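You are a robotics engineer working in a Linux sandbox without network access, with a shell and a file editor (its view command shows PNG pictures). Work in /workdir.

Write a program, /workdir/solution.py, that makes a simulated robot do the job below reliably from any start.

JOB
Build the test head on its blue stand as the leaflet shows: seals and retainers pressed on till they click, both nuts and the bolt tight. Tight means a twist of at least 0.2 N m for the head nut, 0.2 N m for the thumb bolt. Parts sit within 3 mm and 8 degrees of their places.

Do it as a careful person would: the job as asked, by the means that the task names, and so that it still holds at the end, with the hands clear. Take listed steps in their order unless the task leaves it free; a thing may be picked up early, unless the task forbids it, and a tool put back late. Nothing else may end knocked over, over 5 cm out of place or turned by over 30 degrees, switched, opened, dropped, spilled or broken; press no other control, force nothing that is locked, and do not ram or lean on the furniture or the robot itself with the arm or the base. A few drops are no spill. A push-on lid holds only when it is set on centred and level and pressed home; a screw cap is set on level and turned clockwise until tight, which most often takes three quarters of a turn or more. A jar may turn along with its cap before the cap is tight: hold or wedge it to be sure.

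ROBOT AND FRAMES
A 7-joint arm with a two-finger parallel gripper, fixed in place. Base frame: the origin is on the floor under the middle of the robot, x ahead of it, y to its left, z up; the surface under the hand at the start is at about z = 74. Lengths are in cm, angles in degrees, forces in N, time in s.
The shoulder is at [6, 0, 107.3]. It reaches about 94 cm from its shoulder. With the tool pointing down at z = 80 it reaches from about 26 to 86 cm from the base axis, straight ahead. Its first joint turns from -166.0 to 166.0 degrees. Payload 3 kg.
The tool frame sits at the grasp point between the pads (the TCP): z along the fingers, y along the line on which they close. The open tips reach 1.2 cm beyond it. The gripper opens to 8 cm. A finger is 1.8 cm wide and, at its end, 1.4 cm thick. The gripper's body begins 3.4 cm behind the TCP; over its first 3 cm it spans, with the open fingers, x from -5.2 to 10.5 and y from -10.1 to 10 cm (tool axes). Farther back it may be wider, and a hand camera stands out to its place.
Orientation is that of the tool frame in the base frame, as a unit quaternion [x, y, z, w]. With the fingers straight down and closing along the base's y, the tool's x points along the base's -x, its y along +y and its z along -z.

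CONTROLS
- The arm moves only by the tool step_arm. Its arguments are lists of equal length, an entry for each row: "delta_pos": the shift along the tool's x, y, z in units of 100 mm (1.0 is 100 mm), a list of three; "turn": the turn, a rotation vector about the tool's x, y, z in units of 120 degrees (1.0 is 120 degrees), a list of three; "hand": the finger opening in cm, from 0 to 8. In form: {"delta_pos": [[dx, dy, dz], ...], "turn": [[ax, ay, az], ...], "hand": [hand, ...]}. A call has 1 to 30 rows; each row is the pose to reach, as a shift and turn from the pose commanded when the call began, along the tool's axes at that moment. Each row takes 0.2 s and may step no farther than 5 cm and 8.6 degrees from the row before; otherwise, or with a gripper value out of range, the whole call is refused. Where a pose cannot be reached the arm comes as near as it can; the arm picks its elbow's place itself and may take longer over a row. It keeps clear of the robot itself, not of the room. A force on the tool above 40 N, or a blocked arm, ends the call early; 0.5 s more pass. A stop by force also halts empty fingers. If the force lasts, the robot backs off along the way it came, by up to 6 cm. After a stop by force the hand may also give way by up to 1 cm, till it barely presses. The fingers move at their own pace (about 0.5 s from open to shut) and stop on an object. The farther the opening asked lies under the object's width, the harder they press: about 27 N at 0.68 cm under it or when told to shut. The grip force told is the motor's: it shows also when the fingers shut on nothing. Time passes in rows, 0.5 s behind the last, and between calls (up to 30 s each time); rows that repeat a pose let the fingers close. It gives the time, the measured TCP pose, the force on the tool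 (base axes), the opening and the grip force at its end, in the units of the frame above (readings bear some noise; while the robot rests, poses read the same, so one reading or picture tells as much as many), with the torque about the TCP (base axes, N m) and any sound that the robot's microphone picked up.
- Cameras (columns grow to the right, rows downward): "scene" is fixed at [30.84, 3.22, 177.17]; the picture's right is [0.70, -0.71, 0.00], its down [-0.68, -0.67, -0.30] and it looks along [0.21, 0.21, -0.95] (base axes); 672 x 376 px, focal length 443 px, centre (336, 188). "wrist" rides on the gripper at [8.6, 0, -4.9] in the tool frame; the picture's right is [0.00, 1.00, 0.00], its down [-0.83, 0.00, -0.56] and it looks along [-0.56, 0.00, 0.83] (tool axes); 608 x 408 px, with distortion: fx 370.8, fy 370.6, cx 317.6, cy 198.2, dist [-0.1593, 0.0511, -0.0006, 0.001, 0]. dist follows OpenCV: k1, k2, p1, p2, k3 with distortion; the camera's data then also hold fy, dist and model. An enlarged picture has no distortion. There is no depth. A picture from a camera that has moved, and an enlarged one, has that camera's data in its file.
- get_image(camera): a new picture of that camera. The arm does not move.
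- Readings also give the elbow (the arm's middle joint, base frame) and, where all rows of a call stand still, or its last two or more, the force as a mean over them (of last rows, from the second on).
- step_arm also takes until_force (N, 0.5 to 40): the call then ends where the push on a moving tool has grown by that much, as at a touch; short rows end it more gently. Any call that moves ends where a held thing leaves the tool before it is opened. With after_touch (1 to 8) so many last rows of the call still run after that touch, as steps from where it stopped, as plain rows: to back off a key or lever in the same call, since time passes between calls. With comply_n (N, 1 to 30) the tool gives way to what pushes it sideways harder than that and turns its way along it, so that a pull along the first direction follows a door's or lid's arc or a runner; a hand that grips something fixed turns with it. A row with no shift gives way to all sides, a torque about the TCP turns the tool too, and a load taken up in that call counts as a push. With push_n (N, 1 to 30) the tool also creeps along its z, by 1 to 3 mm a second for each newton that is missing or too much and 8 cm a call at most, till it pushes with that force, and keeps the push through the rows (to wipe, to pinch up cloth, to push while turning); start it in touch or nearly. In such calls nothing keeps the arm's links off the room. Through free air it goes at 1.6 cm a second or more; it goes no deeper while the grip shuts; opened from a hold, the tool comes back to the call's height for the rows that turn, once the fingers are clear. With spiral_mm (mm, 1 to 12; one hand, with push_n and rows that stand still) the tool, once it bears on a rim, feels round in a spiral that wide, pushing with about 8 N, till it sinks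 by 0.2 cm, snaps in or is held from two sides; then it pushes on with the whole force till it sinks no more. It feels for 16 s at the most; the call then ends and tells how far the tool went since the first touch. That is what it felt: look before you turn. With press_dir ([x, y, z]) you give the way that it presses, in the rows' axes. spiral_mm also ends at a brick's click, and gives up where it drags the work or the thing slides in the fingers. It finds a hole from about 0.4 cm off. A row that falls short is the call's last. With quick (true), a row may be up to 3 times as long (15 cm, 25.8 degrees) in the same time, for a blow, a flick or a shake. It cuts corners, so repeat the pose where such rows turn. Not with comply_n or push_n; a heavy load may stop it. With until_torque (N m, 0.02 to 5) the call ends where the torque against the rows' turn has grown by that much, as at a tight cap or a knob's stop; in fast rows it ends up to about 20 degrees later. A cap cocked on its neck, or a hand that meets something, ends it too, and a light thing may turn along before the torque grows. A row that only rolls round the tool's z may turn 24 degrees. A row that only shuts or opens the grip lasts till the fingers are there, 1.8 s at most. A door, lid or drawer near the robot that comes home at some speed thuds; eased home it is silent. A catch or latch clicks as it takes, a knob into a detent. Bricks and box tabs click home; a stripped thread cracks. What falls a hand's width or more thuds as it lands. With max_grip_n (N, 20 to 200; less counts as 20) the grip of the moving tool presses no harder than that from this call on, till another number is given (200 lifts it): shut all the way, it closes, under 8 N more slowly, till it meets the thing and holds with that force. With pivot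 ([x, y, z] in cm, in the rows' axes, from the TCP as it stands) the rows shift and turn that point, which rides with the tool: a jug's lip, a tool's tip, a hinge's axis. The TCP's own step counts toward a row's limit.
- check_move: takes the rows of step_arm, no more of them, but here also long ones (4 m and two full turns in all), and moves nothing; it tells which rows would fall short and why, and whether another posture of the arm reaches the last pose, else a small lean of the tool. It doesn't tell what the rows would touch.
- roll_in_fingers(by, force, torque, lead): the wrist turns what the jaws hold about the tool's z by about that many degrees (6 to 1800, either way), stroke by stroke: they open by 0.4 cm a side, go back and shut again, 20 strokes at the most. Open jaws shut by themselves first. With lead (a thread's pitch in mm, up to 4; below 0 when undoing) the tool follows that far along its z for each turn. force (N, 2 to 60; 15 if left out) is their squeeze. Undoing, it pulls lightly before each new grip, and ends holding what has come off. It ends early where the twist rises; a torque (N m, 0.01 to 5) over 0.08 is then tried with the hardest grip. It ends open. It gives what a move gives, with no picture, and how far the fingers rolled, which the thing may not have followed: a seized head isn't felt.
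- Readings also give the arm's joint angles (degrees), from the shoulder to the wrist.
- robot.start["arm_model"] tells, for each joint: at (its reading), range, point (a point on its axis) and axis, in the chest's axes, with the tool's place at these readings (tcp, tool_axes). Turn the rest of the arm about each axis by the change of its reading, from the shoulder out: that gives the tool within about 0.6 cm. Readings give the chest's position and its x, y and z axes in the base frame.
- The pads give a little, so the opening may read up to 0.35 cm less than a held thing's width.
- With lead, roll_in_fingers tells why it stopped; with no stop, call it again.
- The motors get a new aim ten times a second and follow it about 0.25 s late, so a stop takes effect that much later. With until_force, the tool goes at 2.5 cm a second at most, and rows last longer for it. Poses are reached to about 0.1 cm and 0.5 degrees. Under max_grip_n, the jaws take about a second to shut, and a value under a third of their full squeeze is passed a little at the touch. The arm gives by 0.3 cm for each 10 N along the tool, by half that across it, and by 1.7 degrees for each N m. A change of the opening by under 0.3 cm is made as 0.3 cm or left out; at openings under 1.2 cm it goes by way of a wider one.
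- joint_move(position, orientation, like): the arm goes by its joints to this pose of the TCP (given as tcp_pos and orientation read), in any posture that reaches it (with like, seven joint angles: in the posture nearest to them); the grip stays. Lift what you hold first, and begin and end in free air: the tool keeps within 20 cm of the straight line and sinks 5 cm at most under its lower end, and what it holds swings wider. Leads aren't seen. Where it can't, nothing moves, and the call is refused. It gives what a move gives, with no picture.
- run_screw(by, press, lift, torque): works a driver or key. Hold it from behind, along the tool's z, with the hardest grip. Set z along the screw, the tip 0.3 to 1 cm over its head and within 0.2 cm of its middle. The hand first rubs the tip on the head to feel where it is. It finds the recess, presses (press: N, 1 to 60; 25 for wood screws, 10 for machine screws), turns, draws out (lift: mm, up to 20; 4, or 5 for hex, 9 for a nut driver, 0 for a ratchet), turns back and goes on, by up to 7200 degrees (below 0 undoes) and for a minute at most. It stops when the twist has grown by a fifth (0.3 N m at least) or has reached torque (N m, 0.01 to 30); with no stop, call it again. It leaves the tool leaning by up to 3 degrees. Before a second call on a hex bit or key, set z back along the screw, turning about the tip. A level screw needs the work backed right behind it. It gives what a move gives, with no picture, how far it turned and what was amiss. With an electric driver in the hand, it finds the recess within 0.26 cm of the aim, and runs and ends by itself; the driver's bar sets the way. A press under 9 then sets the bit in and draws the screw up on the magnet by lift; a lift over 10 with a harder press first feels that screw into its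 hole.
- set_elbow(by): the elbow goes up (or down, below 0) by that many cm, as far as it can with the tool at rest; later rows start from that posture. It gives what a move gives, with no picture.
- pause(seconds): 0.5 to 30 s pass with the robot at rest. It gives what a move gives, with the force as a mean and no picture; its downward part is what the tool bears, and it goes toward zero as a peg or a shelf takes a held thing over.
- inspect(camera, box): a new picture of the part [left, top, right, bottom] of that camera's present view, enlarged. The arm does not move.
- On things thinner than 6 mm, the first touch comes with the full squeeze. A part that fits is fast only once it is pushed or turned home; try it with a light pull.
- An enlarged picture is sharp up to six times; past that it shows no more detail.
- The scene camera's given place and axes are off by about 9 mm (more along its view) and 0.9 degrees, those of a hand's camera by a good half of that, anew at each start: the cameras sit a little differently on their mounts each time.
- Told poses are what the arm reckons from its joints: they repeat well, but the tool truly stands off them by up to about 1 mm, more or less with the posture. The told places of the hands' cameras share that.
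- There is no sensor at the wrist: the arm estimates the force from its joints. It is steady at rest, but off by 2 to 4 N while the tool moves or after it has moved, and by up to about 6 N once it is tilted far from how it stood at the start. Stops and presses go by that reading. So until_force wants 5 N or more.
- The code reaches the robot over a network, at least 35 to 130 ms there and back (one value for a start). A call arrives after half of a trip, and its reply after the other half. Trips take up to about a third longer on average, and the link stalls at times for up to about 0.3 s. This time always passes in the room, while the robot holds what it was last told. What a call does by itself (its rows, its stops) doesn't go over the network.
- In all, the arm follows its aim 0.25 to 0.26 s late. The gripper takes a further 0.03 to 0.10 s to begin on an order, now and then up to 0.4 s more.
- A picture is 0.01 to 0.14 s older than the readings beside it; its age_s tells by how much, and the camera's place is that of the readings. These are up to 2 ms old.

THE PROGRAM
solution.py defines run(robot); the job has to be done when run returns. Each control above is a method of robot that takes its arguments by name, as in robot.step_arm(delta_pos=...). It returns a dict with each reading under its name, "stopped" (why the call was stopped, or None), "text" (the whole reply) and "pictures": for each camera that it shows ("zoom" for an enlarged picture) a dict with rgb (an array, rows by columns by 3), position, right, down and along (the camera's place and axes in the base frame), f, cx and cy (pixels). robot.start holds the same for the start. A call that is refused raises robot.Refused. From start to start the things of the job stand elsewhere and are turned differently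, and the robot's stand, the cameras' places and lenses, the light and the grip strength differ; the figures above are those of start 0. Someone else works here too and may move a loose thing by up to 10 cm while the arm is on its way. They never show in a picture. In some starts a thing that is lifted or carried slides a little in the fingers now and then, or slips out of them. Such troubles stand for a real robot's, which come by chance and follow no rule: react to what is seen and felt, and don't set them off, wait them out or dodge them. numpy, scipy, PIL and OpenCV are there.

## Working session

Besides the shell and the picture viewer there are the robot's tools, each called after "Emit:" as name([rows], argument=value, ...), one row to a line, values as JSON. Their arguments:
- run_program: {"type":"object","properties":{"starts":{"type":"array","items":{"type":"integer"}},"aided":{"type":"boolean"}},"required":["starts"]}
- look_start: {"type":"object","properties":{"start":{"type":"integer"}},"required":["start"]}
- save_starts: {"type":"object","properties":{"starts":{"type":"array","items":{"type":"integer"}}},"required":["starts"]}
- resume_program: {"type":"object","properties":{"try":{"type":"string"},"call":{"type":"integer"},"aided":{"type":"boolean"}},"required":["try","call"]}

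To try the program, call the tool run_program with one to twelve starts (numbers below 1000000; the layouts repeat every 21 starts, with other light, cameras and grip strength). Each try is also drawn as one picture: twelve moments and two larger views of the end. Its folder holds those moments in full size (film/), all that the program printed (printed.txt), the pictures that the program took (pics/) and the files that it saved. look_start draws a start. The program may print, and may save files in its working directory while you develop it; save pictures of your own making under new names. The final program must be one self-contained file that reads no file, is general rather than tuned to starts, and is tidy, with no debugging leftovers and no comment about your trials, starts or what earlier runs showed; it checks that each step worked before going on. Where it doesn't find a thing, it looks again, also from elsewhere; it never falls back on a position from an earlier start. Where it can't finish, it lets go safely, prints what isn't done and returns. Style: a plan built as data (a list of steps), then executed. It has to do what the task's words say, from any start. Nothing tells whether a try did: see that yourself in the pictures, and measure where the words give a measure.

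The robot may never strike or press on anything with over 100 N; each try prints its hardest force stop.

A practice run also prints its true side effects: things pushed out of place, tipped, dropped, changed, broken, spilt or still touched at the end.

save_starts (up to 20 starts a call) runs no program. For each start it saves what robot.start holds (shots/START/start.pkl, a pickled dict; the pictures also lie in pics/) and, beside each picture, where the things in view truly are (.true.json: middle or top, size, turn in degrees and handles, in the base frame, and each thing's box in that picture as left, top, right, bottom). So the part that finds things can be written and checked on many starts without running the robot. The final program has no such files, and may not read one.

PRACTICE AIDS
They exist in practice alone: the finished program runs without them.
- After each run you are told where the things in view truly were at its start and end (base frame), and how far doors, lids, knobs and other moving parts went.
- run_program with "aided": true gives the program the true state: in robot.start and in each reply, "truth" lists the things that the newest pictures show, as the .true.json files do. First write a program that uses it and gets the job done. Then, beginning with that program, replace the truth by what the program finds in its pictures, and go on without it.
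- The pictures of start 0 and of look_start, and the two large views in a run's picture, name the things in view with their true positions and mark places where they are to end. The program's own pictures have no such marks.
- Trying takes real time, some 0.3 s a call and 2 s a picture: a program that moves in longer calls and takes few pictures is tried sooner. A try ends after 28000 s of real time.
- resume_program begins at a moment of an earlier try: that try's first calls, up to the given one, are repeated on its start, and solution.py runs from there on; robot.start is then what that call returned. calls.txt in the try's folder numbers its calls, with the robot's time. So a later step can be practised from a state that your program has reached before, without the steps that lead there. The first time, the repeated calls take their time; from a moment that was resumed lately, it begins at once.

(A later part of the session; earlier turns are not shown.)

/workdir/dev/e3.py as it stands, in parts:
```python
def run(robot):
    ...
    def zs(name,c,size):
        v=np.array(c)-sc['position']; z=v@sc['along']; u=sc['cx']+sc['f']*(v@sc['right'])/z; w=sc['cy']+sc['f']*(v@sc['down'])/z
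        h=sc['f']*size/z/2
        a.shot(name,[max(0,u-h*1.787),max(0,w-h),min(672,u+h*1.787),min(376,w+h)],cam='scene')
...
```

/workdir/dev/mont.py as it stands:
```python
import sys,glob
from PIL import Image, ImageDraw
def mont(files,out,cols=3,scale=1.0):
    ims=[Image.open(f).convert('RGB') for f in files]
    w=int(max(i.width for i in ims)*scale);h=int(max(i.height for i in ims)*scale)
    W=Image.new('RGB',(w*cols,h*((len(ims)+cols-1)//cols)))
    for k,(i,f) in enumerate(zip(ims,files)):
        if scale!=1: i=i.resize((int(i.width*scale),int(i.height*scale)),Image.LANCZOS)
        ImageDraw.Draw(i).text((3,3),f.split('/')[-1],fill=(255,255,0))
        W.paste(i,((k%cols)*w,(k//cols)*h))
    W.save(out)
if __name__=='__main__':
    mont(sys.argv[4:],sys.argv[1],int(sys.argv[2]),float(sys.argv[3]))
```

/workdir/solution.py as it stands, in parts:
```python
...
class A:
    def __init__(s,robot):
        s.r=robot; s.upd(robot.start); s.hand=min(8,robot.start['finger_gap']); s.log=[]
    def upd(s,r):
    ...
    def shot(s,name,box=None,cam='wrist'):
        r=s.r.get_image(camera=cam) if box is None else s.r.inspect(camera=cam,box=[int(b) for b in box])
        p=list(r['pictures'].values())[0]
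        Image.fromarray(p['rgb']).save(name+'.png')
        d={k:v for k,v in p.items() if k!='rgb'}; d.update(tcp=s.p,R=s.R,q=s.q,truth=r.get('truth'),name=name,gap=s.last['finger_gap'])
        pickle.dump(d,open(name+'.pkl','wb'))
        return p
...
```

View /tmp/a.png

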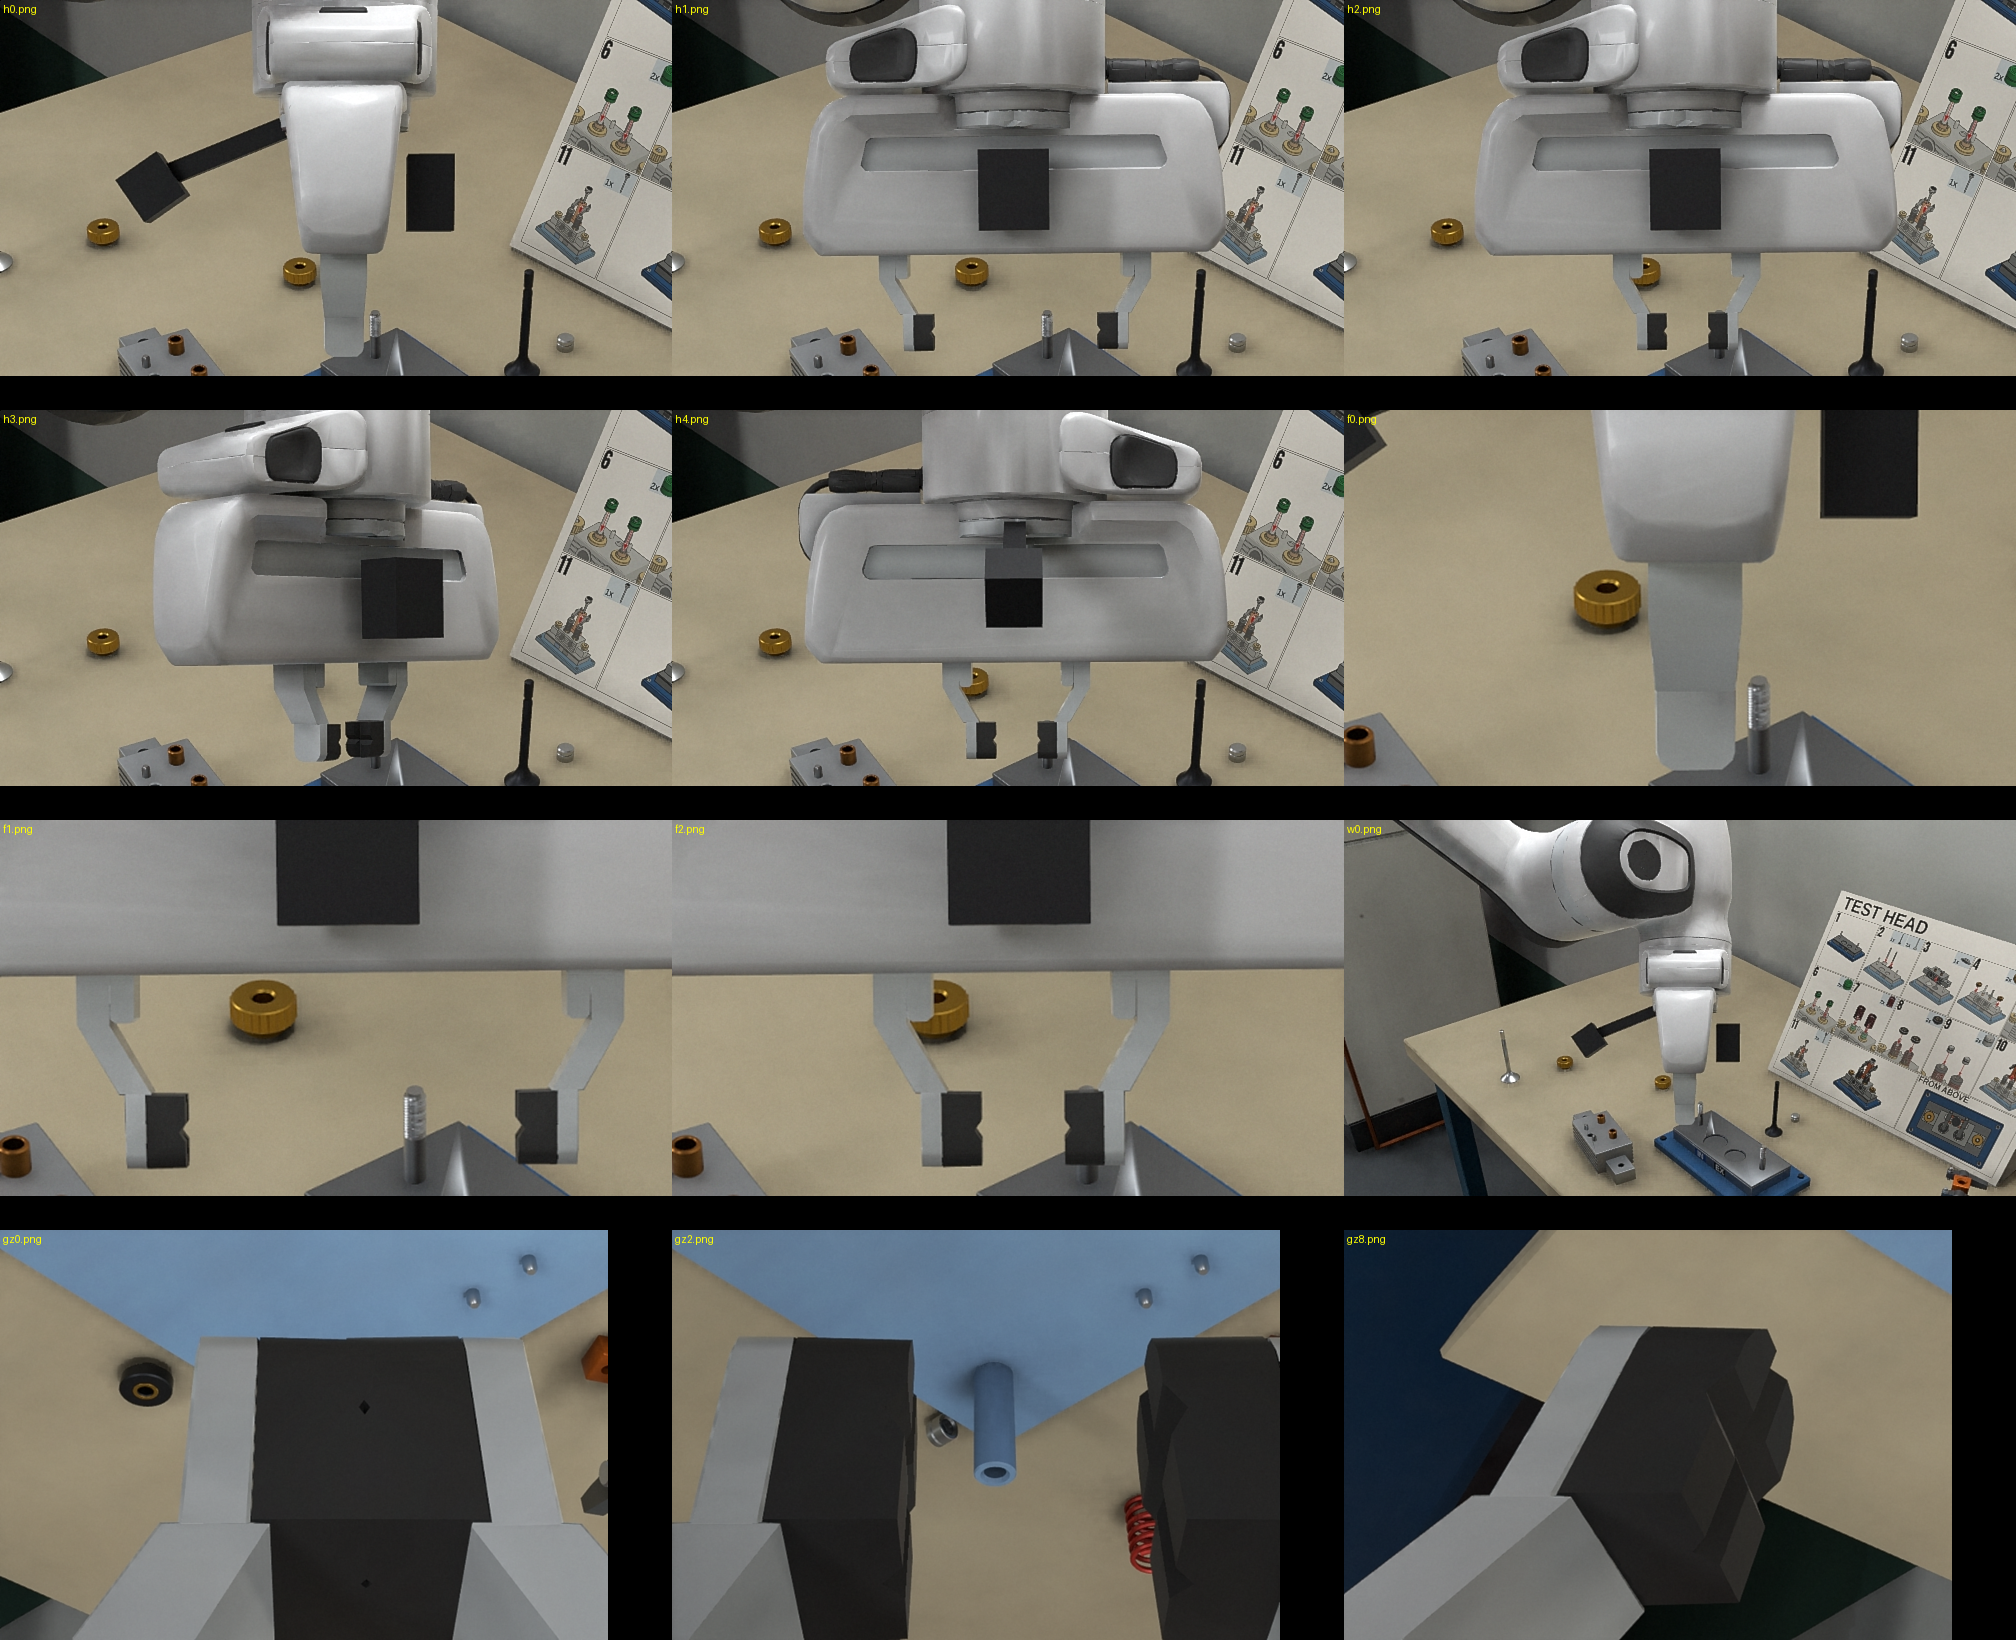

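```bash
cd /workdir; cat > dev/rect.py <<'EOF'
import numpy as np, cv2, pickle, sys
from PIL import Image
def load(n):
    d=pickle.load(open(n+'.pkl','rb')); d['rgb']=np.array(Image.open(n+'.png').convert('RGB')); return d
def proj(d,P):
    v=P-d['position']; z=v@d['along']
    return np.stack([d['cx']+d['f']*(v@d['right'])/z-.5,d['cy']+d['f']*(v@d['down'])/z-.5],-1)
def rect(d,o,ex,ey,xr,yr,ppc=50,grid=1.):
    xs=np.arange(xr[0],xr[1],1/ppc); ys=np.arange(yr[1],yr[0],-1/ppc)
    P=np.array(o)+xs[None,:,None]*np.array(ex)+ys[:,None,None]*np.array(ey)
    m=proj(d,P).astype(np.float32)
    im=cv2.remap(d['rgb'],m[...,0],m[...,1],cv2.INTER_CUBIC)
    ov=im.copy()
    for x in np.arange(np.ceil(xr[0]/grid)*grid,xr[1],grid):
        u=int(round((x-xr[0])*ppc)); cv2.line(ov,(u,0),(u,im.shape[0]),(255,0,255),1); cv2.putText(im,f'{x:g}',(u+2,10),0,.35,(255,255,0))
    for y in np.arange(np.ceil(yr[0]/grid)*grid,yr[1],grid):
        v=int(round((yr[1]-y)*ppc)); cv2.line(ov,(0,v),(im.shape[1],v),(255,0,255),1); cv2.putText(im,f'{y:g}',(2,v-2),0,.35,(255,255,0))
    return cv2.addWeighted(im,.75,ov,.25,0)
EOF
python3 - <<'EOF'
import sys; sys.path.insert(0,'/workdir/dev')
from rect import *
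import glob
# nominal mount
M=[];P=[]
for f in glob.glob('/workdir/runs/00[56]*/*.pkl'):
    d=pickle.load(open(f,'rb')); C=np.c_[d['right'],d['down'],d['along']]
    M.append(d['R'].T@C); P.append(d['R'].T@(d['position']-d['tcp']))
print(np.mean(M,0),np.std(M,0),np.mean(P,0),np.std(P,0))
d=load('/workdir/runs/006_start2/stand_0'); print(d['f'],d['cx'],d['cy'],d['position'])
a=np.radians(-45.5); ex=[np.cos(a),np.sin(a),0]; ey=[-np.sin(a),np.cos(a),0]
im=rect(d,[57,28,77],ex,ey,(-13,13),(-8,8),50)
d=load('/workdir/runs/005_start2/cylinder_head_0')
a=np.radians(-17); ex=[np.cos(a),np.sin(a),0]; ey=[-np.sin(a),np.cos(a),0]
im2=rect(d,[33.3,45.2,77.5],ex,ey,(-9,9),(-4,4),1300/18)
Image.fromarray(np.vstack([im,im2[:,:1300]])).save('/tmp/a.png')
EOF
```

```text
[[ 1.25397615e-03 -8.27127686e-01 -5.62007851e-01]
 [ 1.00000342e+00  2.01977428e-03 -7.35691883e-04]
 [ 1.75485344e-03 -5.62009565e-01  8.27139404e-01]] [[1.35989696e-03 8.03437397e-04 1.17697926e-03]
 [3.99673263e-05 1.16923131e-03 1.54068870e-03]
 [1.37298258e-03 1.16959043e-03 7.94848458e-04]] [ 8.6233494   0.0402794  -4.90345056] [0.02985209 0.03219221 0.03223583]
790.9 305.7 208.3 [ 57.07  27.59 106.03]
```

View /tmp/a.png

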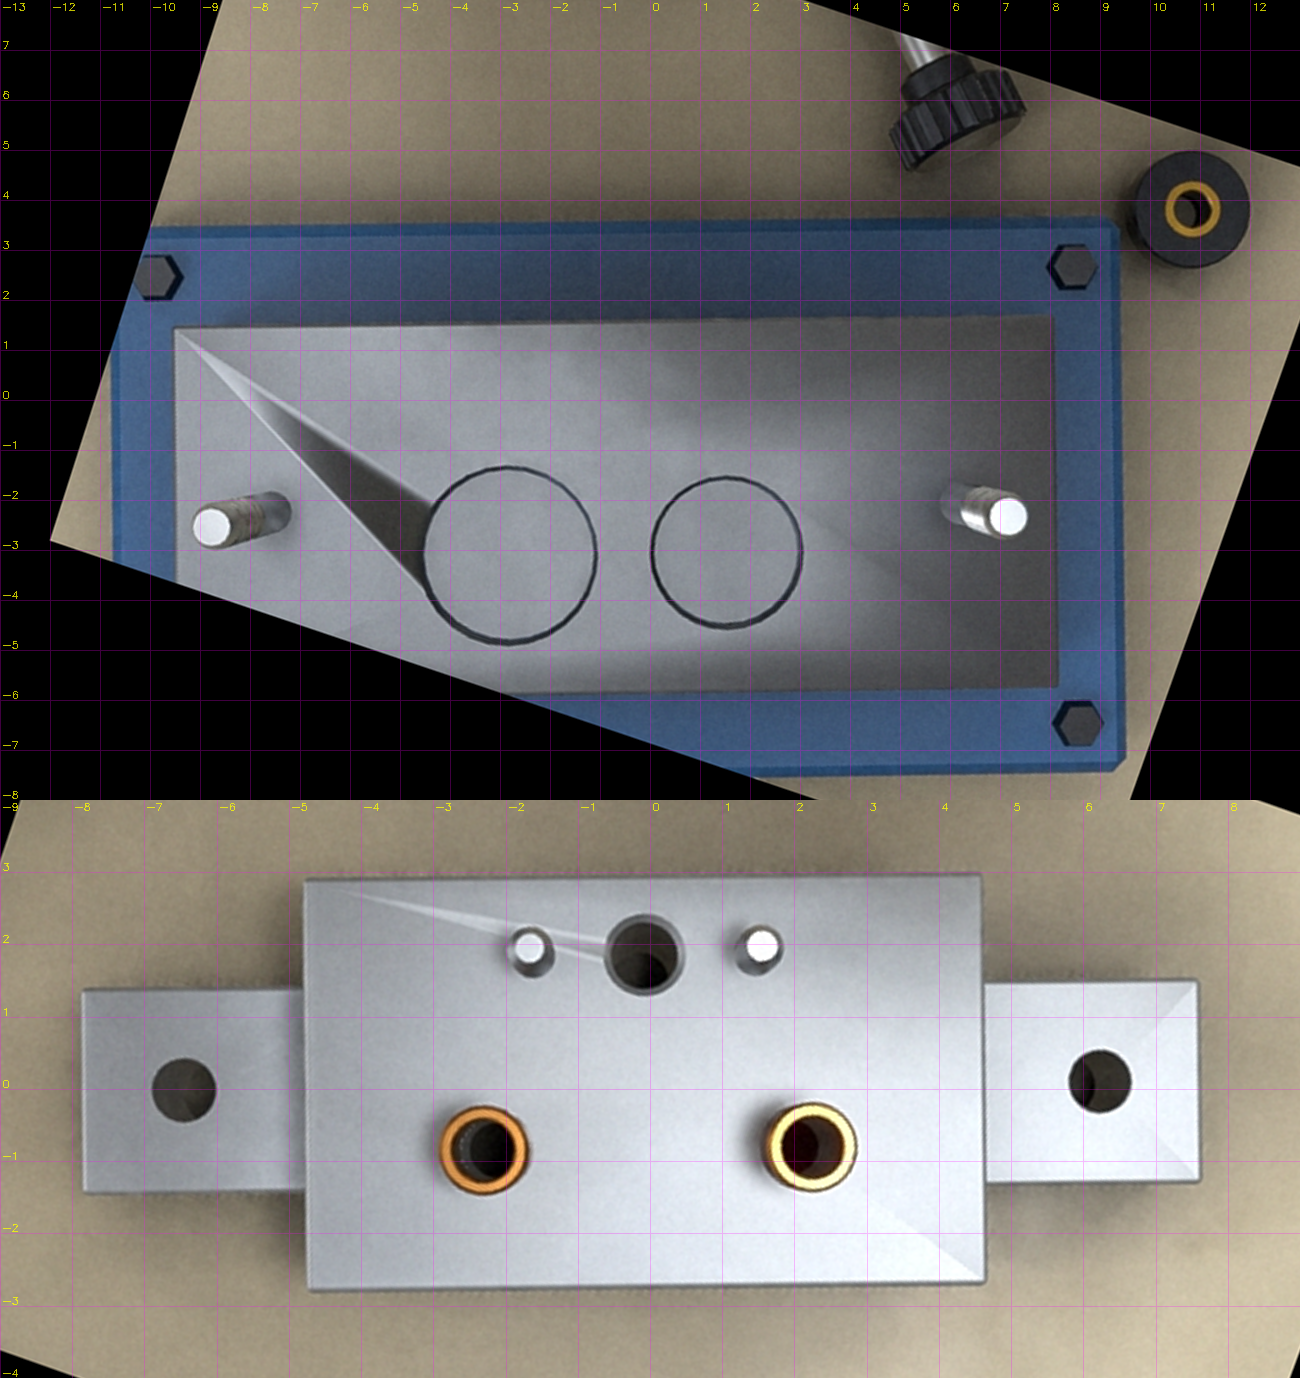

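```bash
mkdir -p /workdir/src; cd /workdir; cat > src/a_head.py <<'EOF'
"""Builds the test head on its stand, as the leaflet shows.

Lengths are in cm, angles in degrees, forces in N; poses are 4 x 4 matrices in the base frame.
Parts are found and measured by fitting their edges to wrist camera pictures; grasps and paths
are chosen with a clearance model of the hand. PLAN, at the end, lists the steps.
"""
from dataclasses import dataclass, field

import cv2
import numpy as np
from numpy.linalg import inv, norm
from scipy.optimize import least_squares
from scipy.spatial import ConvexHull
from scipy.spatial.transform import Rotation

EOF
cat > src/b_geom.py <<'EOF'

# ---------------------------------------------------------------- poses

X, Y, Z = np.eye(3)


class Trouble(Exception):
    """A step did not work as meant."""


def unit(v):
    return v / np.maximum(norm(v, axis=-1, keepdims=True), 1e-12)


def spin(rotvec):
    """Rotation matrix for a rotation vector in degrees."""
    return cv2.Rodrigues(np.radians(np.asarray(rotvec, float)))[0]


def rotvec(rot):
    return Rotation.from_matrix(rot).as_rotvec(degrees=True)


def pose(at=(0, 0, 0), rot=np.eye(3)):
    out = np.eye(4)
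    out[:3, :3], out[:3, 3] = rot, at
    return out


def apply(frame, points):
    return np.asarray(points, float) @ frame[:3, :3].T + frame[:3, 3]


def shifted(frame, by):
    return pose(frame[:3, 3] + by, frame[:3, :3])


def angle(a, b):
    return np.degrees(np.arctan2(norm(np.cross(a, b)), a @ b))


def swing(a, b):
    """The smallest rotation that takes direction a to direction b."""
    axis = np.cross(a, b)
    if norm(axis) < 1e-9:
        axis = np.cross(a, X if abs(a[0]) < 0.9 else Y)
    return spin(unit(axis) * angle(a, b))


def heading(v):
    return np.degrees(np.arctan2(v[1], v[0]))


def wrap(degrees):
    return (degrees + 180) % 360 - 180


def between(a, b, share):
    turn = spin(rotvec(b[:3, :3] @ a[:3, :3].T) * share)
    return pose(a[:3, 3] + (b[:3, 3] - a[:3, 3]) * share, turn @ a[:3, :3])


def spread(a, b, step):
    """Evenly spaced points inside the stretch from a to b."""
    count = max(1, round(norm(b - a) / step))
    return a + np.outer((np.arange(count) + 0.5) / count, b - a)


# ---------------------------------------------------------------- solids

class Lathe:
    """A solid of revolution about z, from a profile of (radius, height) pairs."""

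    def __init__(self, *profile):
        self.profile = np.array(profile, float)
        way = unit(np.diff(self.profile, axis=0))
        sharp = np.r_[True, (way[1:] * way[:-1]).sum(1) < 0.9, True][:len(profile)]
        self.rings = self.profile[sharp & (self.profile[:, 0] > 0)]
        self.spans = np.c_[self.profile[:-1], self.profile[1:]]

    @staticmethod
    def circles(rings, step):
        counts = np.maximum(8, 2 * np.pi * rings[:, 0] / step).astype(int)
        turn = np.concatenate([(np.arange(n) + 0.5) * 2 * np.pi / n for n in counts])
        r, z = np.repeat(rings, counts, axis=0).T
        cos, sin = np.cos(turn), np.sin(turn)
        return np.c_[r * cos, r * sin, z], np.c_[-sin, cos, 0 * z]

    def edges(self, eye, step):
        """Points and tangents of the creases, and of the outline as seen from the eye."""
        found = [self.circles(self.rings, step)]
        far, toward = np.hypot(*eye[:2]), np.arctan2(eye[1], eye[0])
        for r0, z0, r1, z1 in self.spans[self.spans[:, 3] - self.spans[:, 1] > step / 2]:
            radius_at_eye = r0 + (r1 - r0) * (eye[2] - z0) / (z1 - z0)
            if abs(radius_at_eye) < far:
                for turn in toward + np.array([-1, 1]) * np.arccos(radius_at_eye / far):
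                    out = np.array([np.cos(turn), np.sin(turn), 0])
                    a, b = out * r0 + Z * z0, out * r1 + Z * z1
                    points = spread(a, b, step)
                    found.append((points, np.tile(unit(b - a), (len(points), 1))))
        return [np.concatenate(column) for column in zip(*found)]

    def hides(self, points, rays, slack):
        """Which rays meet the solid, farther than slack from their start."""
        r0, z0, r1, z1 = self.spans.T
        slope = (r1 - r0) / np.where(z1 == z0, 1e-9, z1 - z0)
        (px, py, pz), (dx, dy, dz) = points.T[:, :, None], rays.T[:, :, None]
        flat, hit = z1 == z0, np.zeros(len(points), bool)
        with np.errstate(all='ignore'):
            t = (z0[flat] - pz) / dz
            r = np.hypot(px + t * dx, py + t * dy)
            hit |= ((t > slack) & ((r - r0[flat]) * (r - r1[flat]) < 0)).any(1)
            r0, z0, z1, slope = r0[~flat], z0[~flat], z1[~flat], slope[~flat]
            here, growth = r0 + slope * (pz - z0), slope * dz
            a, b = dx * dx + dy * dy - growth ** 2, px * dx + py * dy - here * growth
            root = np.sqrt(b * b - a * (px * px + py * py - here ** 2))
            for t in ((-b - root) / a, (-b + root) / a):
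                z = pz + t * dz
                hit |= ((t > slack) & ((z - z0) * (z - z1) < 0)).any(1)
        return hit

    def skin(self, step):
        rings = [spread(span[:2], span[2:], step) for span in self.spans]
        return self.circles(np.concatenate(rings + [self.rings]), step)[0]


class Hull:
    """A convex solid, from its corners."""

    def __init__(self, corners):
        self.corners = np.array(corners, float)
        hull = ConvexHull(self.corners)
        self.planes, self.triangles = hull.equations, self.corners[hull.simplices]
        self.creases = [self.corners[np.delete(hull.simplices[i], k)]
                        for i, others in enumerate(hull.neighbors) for k, j in enumerate(others)
                        if i < j and self.planes[i, :3] @ self.planes[j, :3] < 0.95]

    def edges(self, eye, step):
        points = [spread(a, b, step) for a, b in self.creases]
        tangents = unit(np.array([b - a for a, b in self.creases]))
        return np.concatenate(points), np.repeat(tangents, [len(p) for p in points], axis=0)

    def hides(self, points, rays, slack):
        height = points @ self.planes[:, :3].T + self.planes[:, 3]
        rate = rays @ self.planes[:, :3].T
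        t = -height / np.where(rate == 0, 1e-9, rate)
        enter, leave = np.where(rate < 0, t, -np.inf).max(1), np.where(rate >= 0, t, np.inf).min(1)
        return leave > np.maximum(enter, 0) + slack

    def skin(self, step):
        points = [self.corners, self.edges(None, step)[0]]
        for a, b, c in self.triangles:
            for share in spread(np.zeros(1), np.ones(1), step / max(norm(b - a), norm(c - a)))[:, 0]:
                points.append(spread(a + (b - a) * share, a + (c - a) * share, step))
        return np.concatenate(points)


def block(xs, ys, zs):
    return Hull([(x, y, z) for x in xs for y in ys for z in zs])


class Shape:
    """Solids, each with its pose; a bare solid stands at the origin."""

    def __init__(self, *solids):
        self.solids = [s if isinstance(s, tuple) else (s, np.eye(4)) for s in solids]
        self.skins = {}

    def __add__(self, other):
        return Shape(*self.solids, *other.solids)

    def at(self, frame):
        return Shape(*[(solid, frame @ own) for solid, own in self.solids])

    def hides(self, points, eye, slack=0.04):
        rays, hidden = unit(eye - points), np.zeros(len(points), bool)
        for solid, own in self.solids:
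            left = ~hidden
            hidden[left] = solid.hides(apply(inv(own), points[left]), rays[left] @ own[:3, :3], slack)
        return hidden

    def edges(self, eye, step):
        """Points and tangents of the edges that can be seen from the eye."""
        found = [(solid.edges(apply(inv(own), eye), step), own) for solid, own in self.solids]
        points = np.concatenate([apply(own, p) for (p, _), own in found])
        tangents = np.concatenate([t @ own[:3, :3].T for (_, t), own in found])
        seen = ~self.hides(points, eye)
        return points[seen], tangents[seen]

    def skin(self, step=0.3):
        """Points that cover the surface."""
        if step not in self.skins:
            self.skins[step] = np.concatenate([apply(own, s.skin(step)) for s, own in self.solids])
        return self.skins[step]

EOF
cat > dev/armlib.py <<'EOF'

import pickle, time, os
from PIL import Image
DOWN = np.diag([-1., 1, -1])
MOUNT = pose((8.6, 0, -4.9), spin(Y * -34.25) @ spin(Z * 90))
class Kin:
    def __init__(s, start):
        m = start['arm_model']; base = np.array(start['chest position'])
        s.at = np.array(m['at']); s.points = np.array(m['point']) + base; s.axes = np.array(m['axis'])
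        s.tool = pose(np.array(m['tcp']) + base, np.array(m['tool_axes']).T); s.low, s.high = np.array(m['range']).T
    def fk(s, q):
        T = np.eye(4); P = []; A = []
        for p, a, d in zip(s.points, s.axes, q - s.at):
            P.append(apply(T, p)); A.append(T[:3, :3] @ a)
            R = spin(a * d); T = T @ pose(p - R @ p, R)
        return T @ s.tool, np.array(P), np.array(A)
class A:
    def __init__(s, robot):
        s.r = robot; s.upd(robot.start); s.hand = 8.; s.shots = []
    def upd(s, r):
        s.last = r; s.T = pose(r['tcp_pos'], Rotation.from_quat(r['orientation']).as_matrix()); s.q = np.array(r['joint angles']); return r
    def go(s, T, hand=None, step=4., rest=1, **kw):
        if hand is not None: s.hand = hand
        for it in range(5):
            D = inv(s.T) @ T; d = D[:3, 3]; w = rotvec(D[:3, :3])
            n = max(1, int(np.ceil(max(norm(d) / step, norm(w) / 8))))
            sh = np.minimum(1, np.arange(1, n + 1 + rest) / n)[:30]
            r = s.upd(s.r.step_arm(delta_pos=np.outer(sh, d / 10).tolist(), turn=np.outer(sh, w / 120).tolist(), hand=[s.hand] * len(sh), **kw))
            if sh[-1] == 1 or r['stopped']: break
        return r
    def shot(s, name, box=None, cam='wrist'):
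        r = s.r.get_image(camera=cam) if box is None else s.r.inspect(camera=cam, box=[int(b) for b in box])
        p = list(r['pictures'].values())[0]
        Image.fromarray(p['rgb']).save(name + '.png')
        d = {k: v for k, v in p.items() if k != 'rgb'}; d.update(T=s.T, q=s.q, truth=r.get('truth'), name=name, gap=s.last['finger_gap'], box=box)
        pickle.dump(d, open(name + '.pkl', 'wb'))
        return p
    def look(s, c, az, el, dist, roll=0):
        R = spin(Z * az) @ spin(Y * (el - 55.75)) @ DOWN
        T = pose(c, R @ MOUNT[:3, :3]) @ pose(-Z * dist, spin(Z * roll)) @ inv(MOUNT)
        return s.go(T, rest=2)
    def zoom(s, name, c, size):
        v = apply(inv(s.T @ MOUNT), c); z = v[2]; u = 317.6 + 370.8 * v[0] / z; w = 198.2 + 370.8 * v[1] / z
        h = max(34, 370.8 * size / z / 2)
        return s.shot(name, [max(0, u - h * 1.49), max(0, w - h), min(608, u + h * 1.49), min(408, w + h)])
EOF
cat > dev/e4.py <<'EOF'
def run(robot):
    a=A(robot); k=Kin(robot.start)
    p=robot.start['pictures']['wrist']; print(np.round(a.T@MOUNT,4),p['position'],p['right'],p['down'],p['along'])
    a.go(shifted(a.T,Z*3),rest=3); a.shot('full',[0,0,608,408]); a.shot('raw')
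    for g in [8,5,2.4,0]:
        a.go(a.T,hand=g,rest=6); print(a.last['finger_gap'])
        for side in ([-1,1] if g>3 else [0]):
            a.zoom(f'fing{g}_{side}',apply(a.T,[.6,side*(g/2+.8),.1]),3.2 if g>3 or g==0 else 4.4)
    a.go(a.T,hand=8,rest=4)
    c=np.array([55.,27.2,76.5]); i=0
    for az,el,d in [(45,56,26),(45,85,28),(45,35,26),(-10,56,26),(-45,56,28),(-90,56,28),(-135,56,26),(-135,80,26),(-90,56,28),(-45,80,30),(-45,40,28),(20,56,26),(90,56,28),(135,56,28),(135,40,28),(135,80,30),(45,56,40)]:
        r=a.look(c,az,el,d); q0=a.q.copy(); 
        if abs(a.q[2])>15: 
            r=a.upd(robot.set_elbow(by=20)); print('elbow',r['text'].replace('\n',' | ')[:200]); r=a.look(c,az,el,d)
        print(az,el,q0,a.q,r['stopped'],np.round(k.fk(a.q)[0][:3,3]-a.T[:3,3],2))
        a.zoom(f'st{i:02d}',c,15 if abs(az%180-45)<40 else 21); i+=1
    c=np.array([33.3,45.2,76.4]); i=0
    a.go(pose([40,35,105],spin(Z*50)@DOWN))
    for az,el,d in [(73,56,22),(73,88,24),(73,25,24),(20,40,24),(-17,56,26),(-60,56,24),(-107,56,22),(-107,40,22),(-17,56,30),(73,56,30),(120,40,24),(163,50,26)]:
        r=a.look(c,az,el,d); q0=a.q.copy()
        if abs(a.q[2])>15: a.upd(robot.set_elbow(by=20)); r=a.look(c,az,el,d)
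        print(az,el,q0,a.q,r['stopped'],np.round(k.fk(a.q)[0][:3,3]-a.T[:3,3],2))
        a.zoom(f'hd{i:02d}',c,12 if abs(az%180-73)<40 else 16); i+=1
EOF
cat src/a_head.py src/b_geom.py dev/armlib.py dev/e4.py > solution.py
```

```text
(no output)
```

Emit:
run_program(starts=[2], aided=true)

```text
start 2: the program ran to its end; ended at 110 s after 101 calls; force stops 0; side effects: none; picture: runs/008_start2/film.png
truly, at the start (base frame, cm): bright intake valve middle [30.9, 31.6, 78.5], turned -138.0 degrees; black exhaust valve middle [46.5, 61.1, 78.5], turned 112.0 degrees; cylinder head middle [33.3, 45.2, 76.4], turned -17.0 degrees; spring seat middle [62.9, 4.9, 75.8], turned -45.0 degrees; valve spring middle [55.0, 7.1, 75.2], turned 51.0 degrees; lash cap middle [80.5, -19.1, 74.5], turned -86.0 degrees; spring seat middle [67.2, 9.2, 75.8], turned -45.0 degrees; valve spring middle [50.4, 15.9, 75.6], turned 33.0 degrees; lash cap middle [69.9, -11.9, 74.5], turned -81.0 degrees; rocker carrier middle [81.0, -3.8, 78.5], turned 8.0 degrees; spring retainer middle [85.7, -15.5, 74.5], turned 73.0 degrees; head nut middle [22.8, 34.5, 74.7], turned -49.0 degrees; stem seal middle [74.2, 7.4, 75.3], turned 136.0 degrees; spring retainer middle [67.9, 22.5, 74.5], turned -29.0 degrees; head nut middle [56.7, 48.2, 74.7], turned 53.0 degrees; thumb bolt middle [67.3, 31.4, 74.9], turned -1.0 degrees
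truly, at the end (base frame, cm): bright intake valve middle [30.9, 31.6, 78.5], turned -138.0 degrees; black exhaust valve middle [46.5, 61.1, 78.5], turned 112.0 degrees; cylinder head middle [33.3, 45.2, 76.4], turned -17.0 degrees; spring seat middle [62.9, 4.9, 75.8], turned -45.0 degrees; valve spring middle [55.0, 7.1, 75.2], turned 51.0 degrees; spring seat middle [67.2, 9.2, 75.8], turned -45.0 degrees; valve spring middle [50.4, 15.9, 75.6], turned 33.0 degrees; rocker carrier middle [81.0, -3.8, 78.5], turned 8.0 degrees; spring retainer middle [85.7, -15.5, 74.5], turned 73.0 degrees; head nut middle [22.8, 34.5, 74.7], turned -49.0 degrees; spring retainer middle [67.9, 22.5, 74.5], turned -29.0 degrees; head nut middle [56.7, 48.2, 74.7], turned 53.0 degrees; thumb bolt middle [67.3, 31.4, 74.9], turned -1.0 degrees
[0.915, -0.378, -0.13, -0.055] | wrist_force: [-0.4, -0.1, -0.8] | moment: [0.19, 0.08, -0.09] | finger_gap: 8.01 | grasp_force: 0.1 | joint 
135 40 [  34.7   25.8  -22.2  106.7   27.    60.8 -137.1] [  35.    25.6  -22.3  107.2   26.7   60.1 -136.9] None [0.   0.03 0.06]
elbow time: 76.7 | tcp_pos: [54.57, 27.68, 98.01] | orientation: [0.902, -0.376, 0.193, 0.084] | wrist_force: [0.6, -1.3, -1.4] | moment: [-0.03, 0.08, 0.1] | finger_gap: 8.01 | grasp_force: 0.1 | joint ang
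135 80 [ 68.3   8.8 -34.  125.5 -26.8  46.4 -81.4] [ 68.3   8.4 -34.  126.  -27.3  45.6 -81.4] None [-0.    0.08  0.07]
elbow time: 82.7 | tcp_pos: [45.27, 17.4, 104.76] | orientation: [-0.383, 0.924, -0.001, -0.001] | wrist_force: [-0.6, -0.3, -0.2] | moment: [-0.01, 0.04, -0.07] | finger_gap: 8.01 | grasp_force: 0.0 | join
45 56 [ 59.8 -22.6 -34.1 142.  -14.8  58.1  -9.2] [ 47.6 -20.3 -22.7 142.3  -9.3  57.  -13.7] None [ 0.06 -0.07  0.06]
73 56 [ 61.    7.   -3.2 138.9   1.   34.2 -15.8] [ 61.    7.   -3.2 138.9   1.   34.2 -15.8] None [ 0.06 -0.01  0.06]
73 88 [ 66.7  32.5  -5.5  93.5  -3.7  85.8 -10.7] [ 66.7  32.5  -5.5  93.5  -3.7  85.8 -10.7] None [-0.1   0.06  0.02]
73 25 [  52.6    3.6    9.5  150.   124.1    6.3 -134. ] [  52.6    3.6    9.5  150.   124.1    6.3 -134. ] None [-0.01  0.06  0.  ]
20 40 [  83.5   21.8  -10.5  117.1  163.2  -32.8 -112.6] [  83.5   21.8  -10.5  117.1  163.2  -32.8 -112.6] None [ 0.03 -0.02  0.03]
-17 56 [  83.3   21.8  -10.3  117.   163.6  -32.7 -112.5] [  83.3   21.8  -10.3  117.   163.6  -32.7 -112.5] None [-0.05  0.05  0.01]
-60 56 [  83.    22.1  -10.4  116.6  164.2  -32.8 -111.5] [  83.    22.1  -10.4  116.6  164.2  -32.8 -111.5] None [-0.03  0.03 -0.02]
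-107 56 [  83.7   22.7  -11.4  116.1  164.4  -32.8 -107.7] [  83.7   22.7  -11.4  116.1  164.4  -32.8 -107.7] None [-0.03  0.05  0.01]
-107 40 [  83.9   22.9  -11.7  116.   164.4  -32.4 -106.2] [  83.9   22.9  -11.7  116.   164.4  -32.4 -106.2] None [-0.07  0.07 -0.  ]
-17 56 [  83.5   22.6  -11.6  116.1  164.8  -32.4 -105.9] [  83.5   22.6  -11.6  116.1  164.8  -32.4 -105.9] None [ 0.04 -0.02  0.01]
73 56 [  75.9   20.6   -5.4  117.1  164.8  -32.7 -116.1] [  75.9   20.6   -5.4  117.1  164.8  -32.7 -116.1] None [-0.03  0.03  0.01]
120 40 [  12.3   29.2   44.2  114.2  163.3  -32.6 -209. ] [  10.8   29.9   45.8  114.3  162.   -32.6 -209.8] None [0.03 0.01 0.02]
163 50 [  10.2   30.2   46.9  114.5  160.3  -32.6 -209.5] [   8.9   30.8   48.5  114.6  159.   -32.5 -209.8] None [-0.    0.01  0.03]
```

```bash
cd /workdir; grep -v '^elbow' runs/008_start2/printed.txt | head -26 | cut -c1-220; python3 dev/mont.py /tmp/a.png 4 0.75 runs/008_start2/{full,raw,fing8_1,fing2.4_0,st00,st01,st02,st03,st04,st06,st10,st13,hd00,hd01,hd02,hd03}.png; python3 -c "
import pickle
for n in ['full','fing8_1','fing8_-1','st00']:
    d=pickle.load(open(f'runs/008_start2/{n}.pkl','rb')); print(d['f'],d['cx'],d['cy'],d['box'],d['along'],d.get('dist'))"
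```

```text
[[ 2.000000e-03  8.277000e-01  5.611000e-01  4.548980e+01]
 [ 1.000000e+00 -1.700000e-03 -1.100000e-03 -1.233280e+01]
 [-0.000000e+00  5.612000e-01 -8.277000e-01  1.116372e+02]
 [ 0.000000e+00  0.000000e+00  0.000000e+00  1.000000e+00]] [ 45.43 -12.34 111.63] [ 1.0e-04  1.0e+00 -1.6e-03] [8.274e-01 8.000e-04 5.616e-01] [ 0.5616 -0.0015 -0.8274]
8.01
5.0
2.4
0.0
45 56 [ 37.2   4.7 -10.  135.7   0.8  40.1 -18.4] [ 37.2   4.7 -10.  135.7   0.8  40.1 -18.4] None [ 0.01 -0.05  0.  ]
45 85 [ 40.8  31.3 -11.   89.   -1.4  88.4 -14.7] [ 40.8  31.3 -11.   89.   -1.4  88.4 -14.7] None [0.   0.06 0.04]
45 35 [ 39.6  -0.2  -8.9 155.3  46.1   6.9 -59.4] [ 39.6  -0.2  -8.9 155.3  46.1   6.9 -59.4] None [-0.02 -0.06  0.01]
-10 56 [ 39.6   6.2  -6.4 133.5   1.2  40.4  42.5] [ 39.6   6.2  -6.4 133.5   1.2  40.4  42.5] None [-0.    0.03  0.01]
-45 56 [ 42.9   9.1  -6.9 126.7   2.1  44.3  79.7] [ 42.9   9.1  -6.9 126.7   2.1  44.3  79.7] None [0.04 0.03 0.06]
-90 56 [ 57.1  18.  -23.1 115.5   9.2  48.1 119. ] [ 56.8  18.  -22.9 115.4   9.8  48.3 118.4] None [-0.05  0.07  0.03]
-135 56 [ 96.1  86.3 -95.8 106.2  85.2  94.2 118.7] [  94.9   94.3 -100.7  106.1   91.6  101.2  118.6] None [-0.01  0.02  0.  ]
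-135 80 [112.4  79.  -93.7 135.3 102.7  76.3 108.4] [108.8  31.3 -78.9 135.4  75.9  34.4 108.9] None [-0.04  0.06 -0.01]
-90 56 [ 96.7  40.1 -69.6 112.5  44.4  60.1  96.8] [ 77.7  23.1 -45.4 115.1  21.7  50.  110.4] None [-0.01  0.01 -0.02]
-45 80 [ 56.   16.8 -36.4 113.4  34.4  68.4  47.6] [ 56.   16.6 -36.4 113.6  34.3  68.3  47.7] None [-0.06  0.04  0.01]
-45 40 [ 86.3  14.7 -42.2 129.4  -9.2  39.7  96.7] [ 86.3  15.3 -42.1 128.7  -9.1  40.5  97.1] None [0.04 0.04 0.07]
20 56 [ 65.2   5.3 -35.  136.1   5.4  39.9   6.3] [ 65.3   5.1 -35.1 136.2   4.5  39.8   7. ] None [-0.03  0.    0.04]
90 56 [ 57.6   8.2 -35.3 129.8   6.3  43.8 -72.3] [ 57.5   8.2 -35.3 129.9   6.3  43.7 -72.3] None [ 0.01 -0.02  0.02]
135 56 [  48.6   16.4  -27.   118.5    9.5   47.2 -118.9] [  48.6   16.3  -27.1  118.5    9.5   47.2 -118.9] None [0.04 0.02 0.1 ]
135 40 [  34.7   25.8  -22.2  106.7   27.    60.8 -137.1] [  35.    25.6  -22.3  107.2   26.7   60.1 -136.9] None [0.   0.03 0.06]
135 80 [ 68.3   8.8 -34.  125.5 -26.8  46.4 -81.4] [ 68.3   8.4 -34.  126.  -27.3  45.6 -81.4] None [-0.    0.08  0.07]
45 56 [ 59.8 -22.6 -34.1 142.  -14.8  58.1  -9.2] [ 47.6 -20.3 -22.7 142.3  -9.3  57.  -13.7] None [ 0.06 -0.07  0.06]
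73 56 [ 61.    7.   -3.2 138.9   1.   34.2 -15.8] [ 61.    7.   -3.2 138.9   1.   34.2 -15.8] None [ 0.06 -0.01  0.06]
325.8 319.5 198.2 [0, 0, 608, 408] [ 0.5619 -0.0017 -0.8272] None
1013.4 -289.1 -251.6 [np.float64(421.34204177677884), np.float64(292.61098420581095), 608, 408] [ 0.5619 -0.0017 -0.8272] None
917.7 873.3 -197.8 [np.float64(9.122008226664633), np.float64(292.6109842058109), np.float64(213.8579582232213), 408] [ 0.5619 -0.0017 -0.8272] None
678.6 305.7 201.9 [np.float64(158.23481614913123), np.float64(93.06038426118921), np.float64(476.7761076333943), np.float64(306.84648592847986)] [ 0.3946  0.3902 -0.8318] None
```

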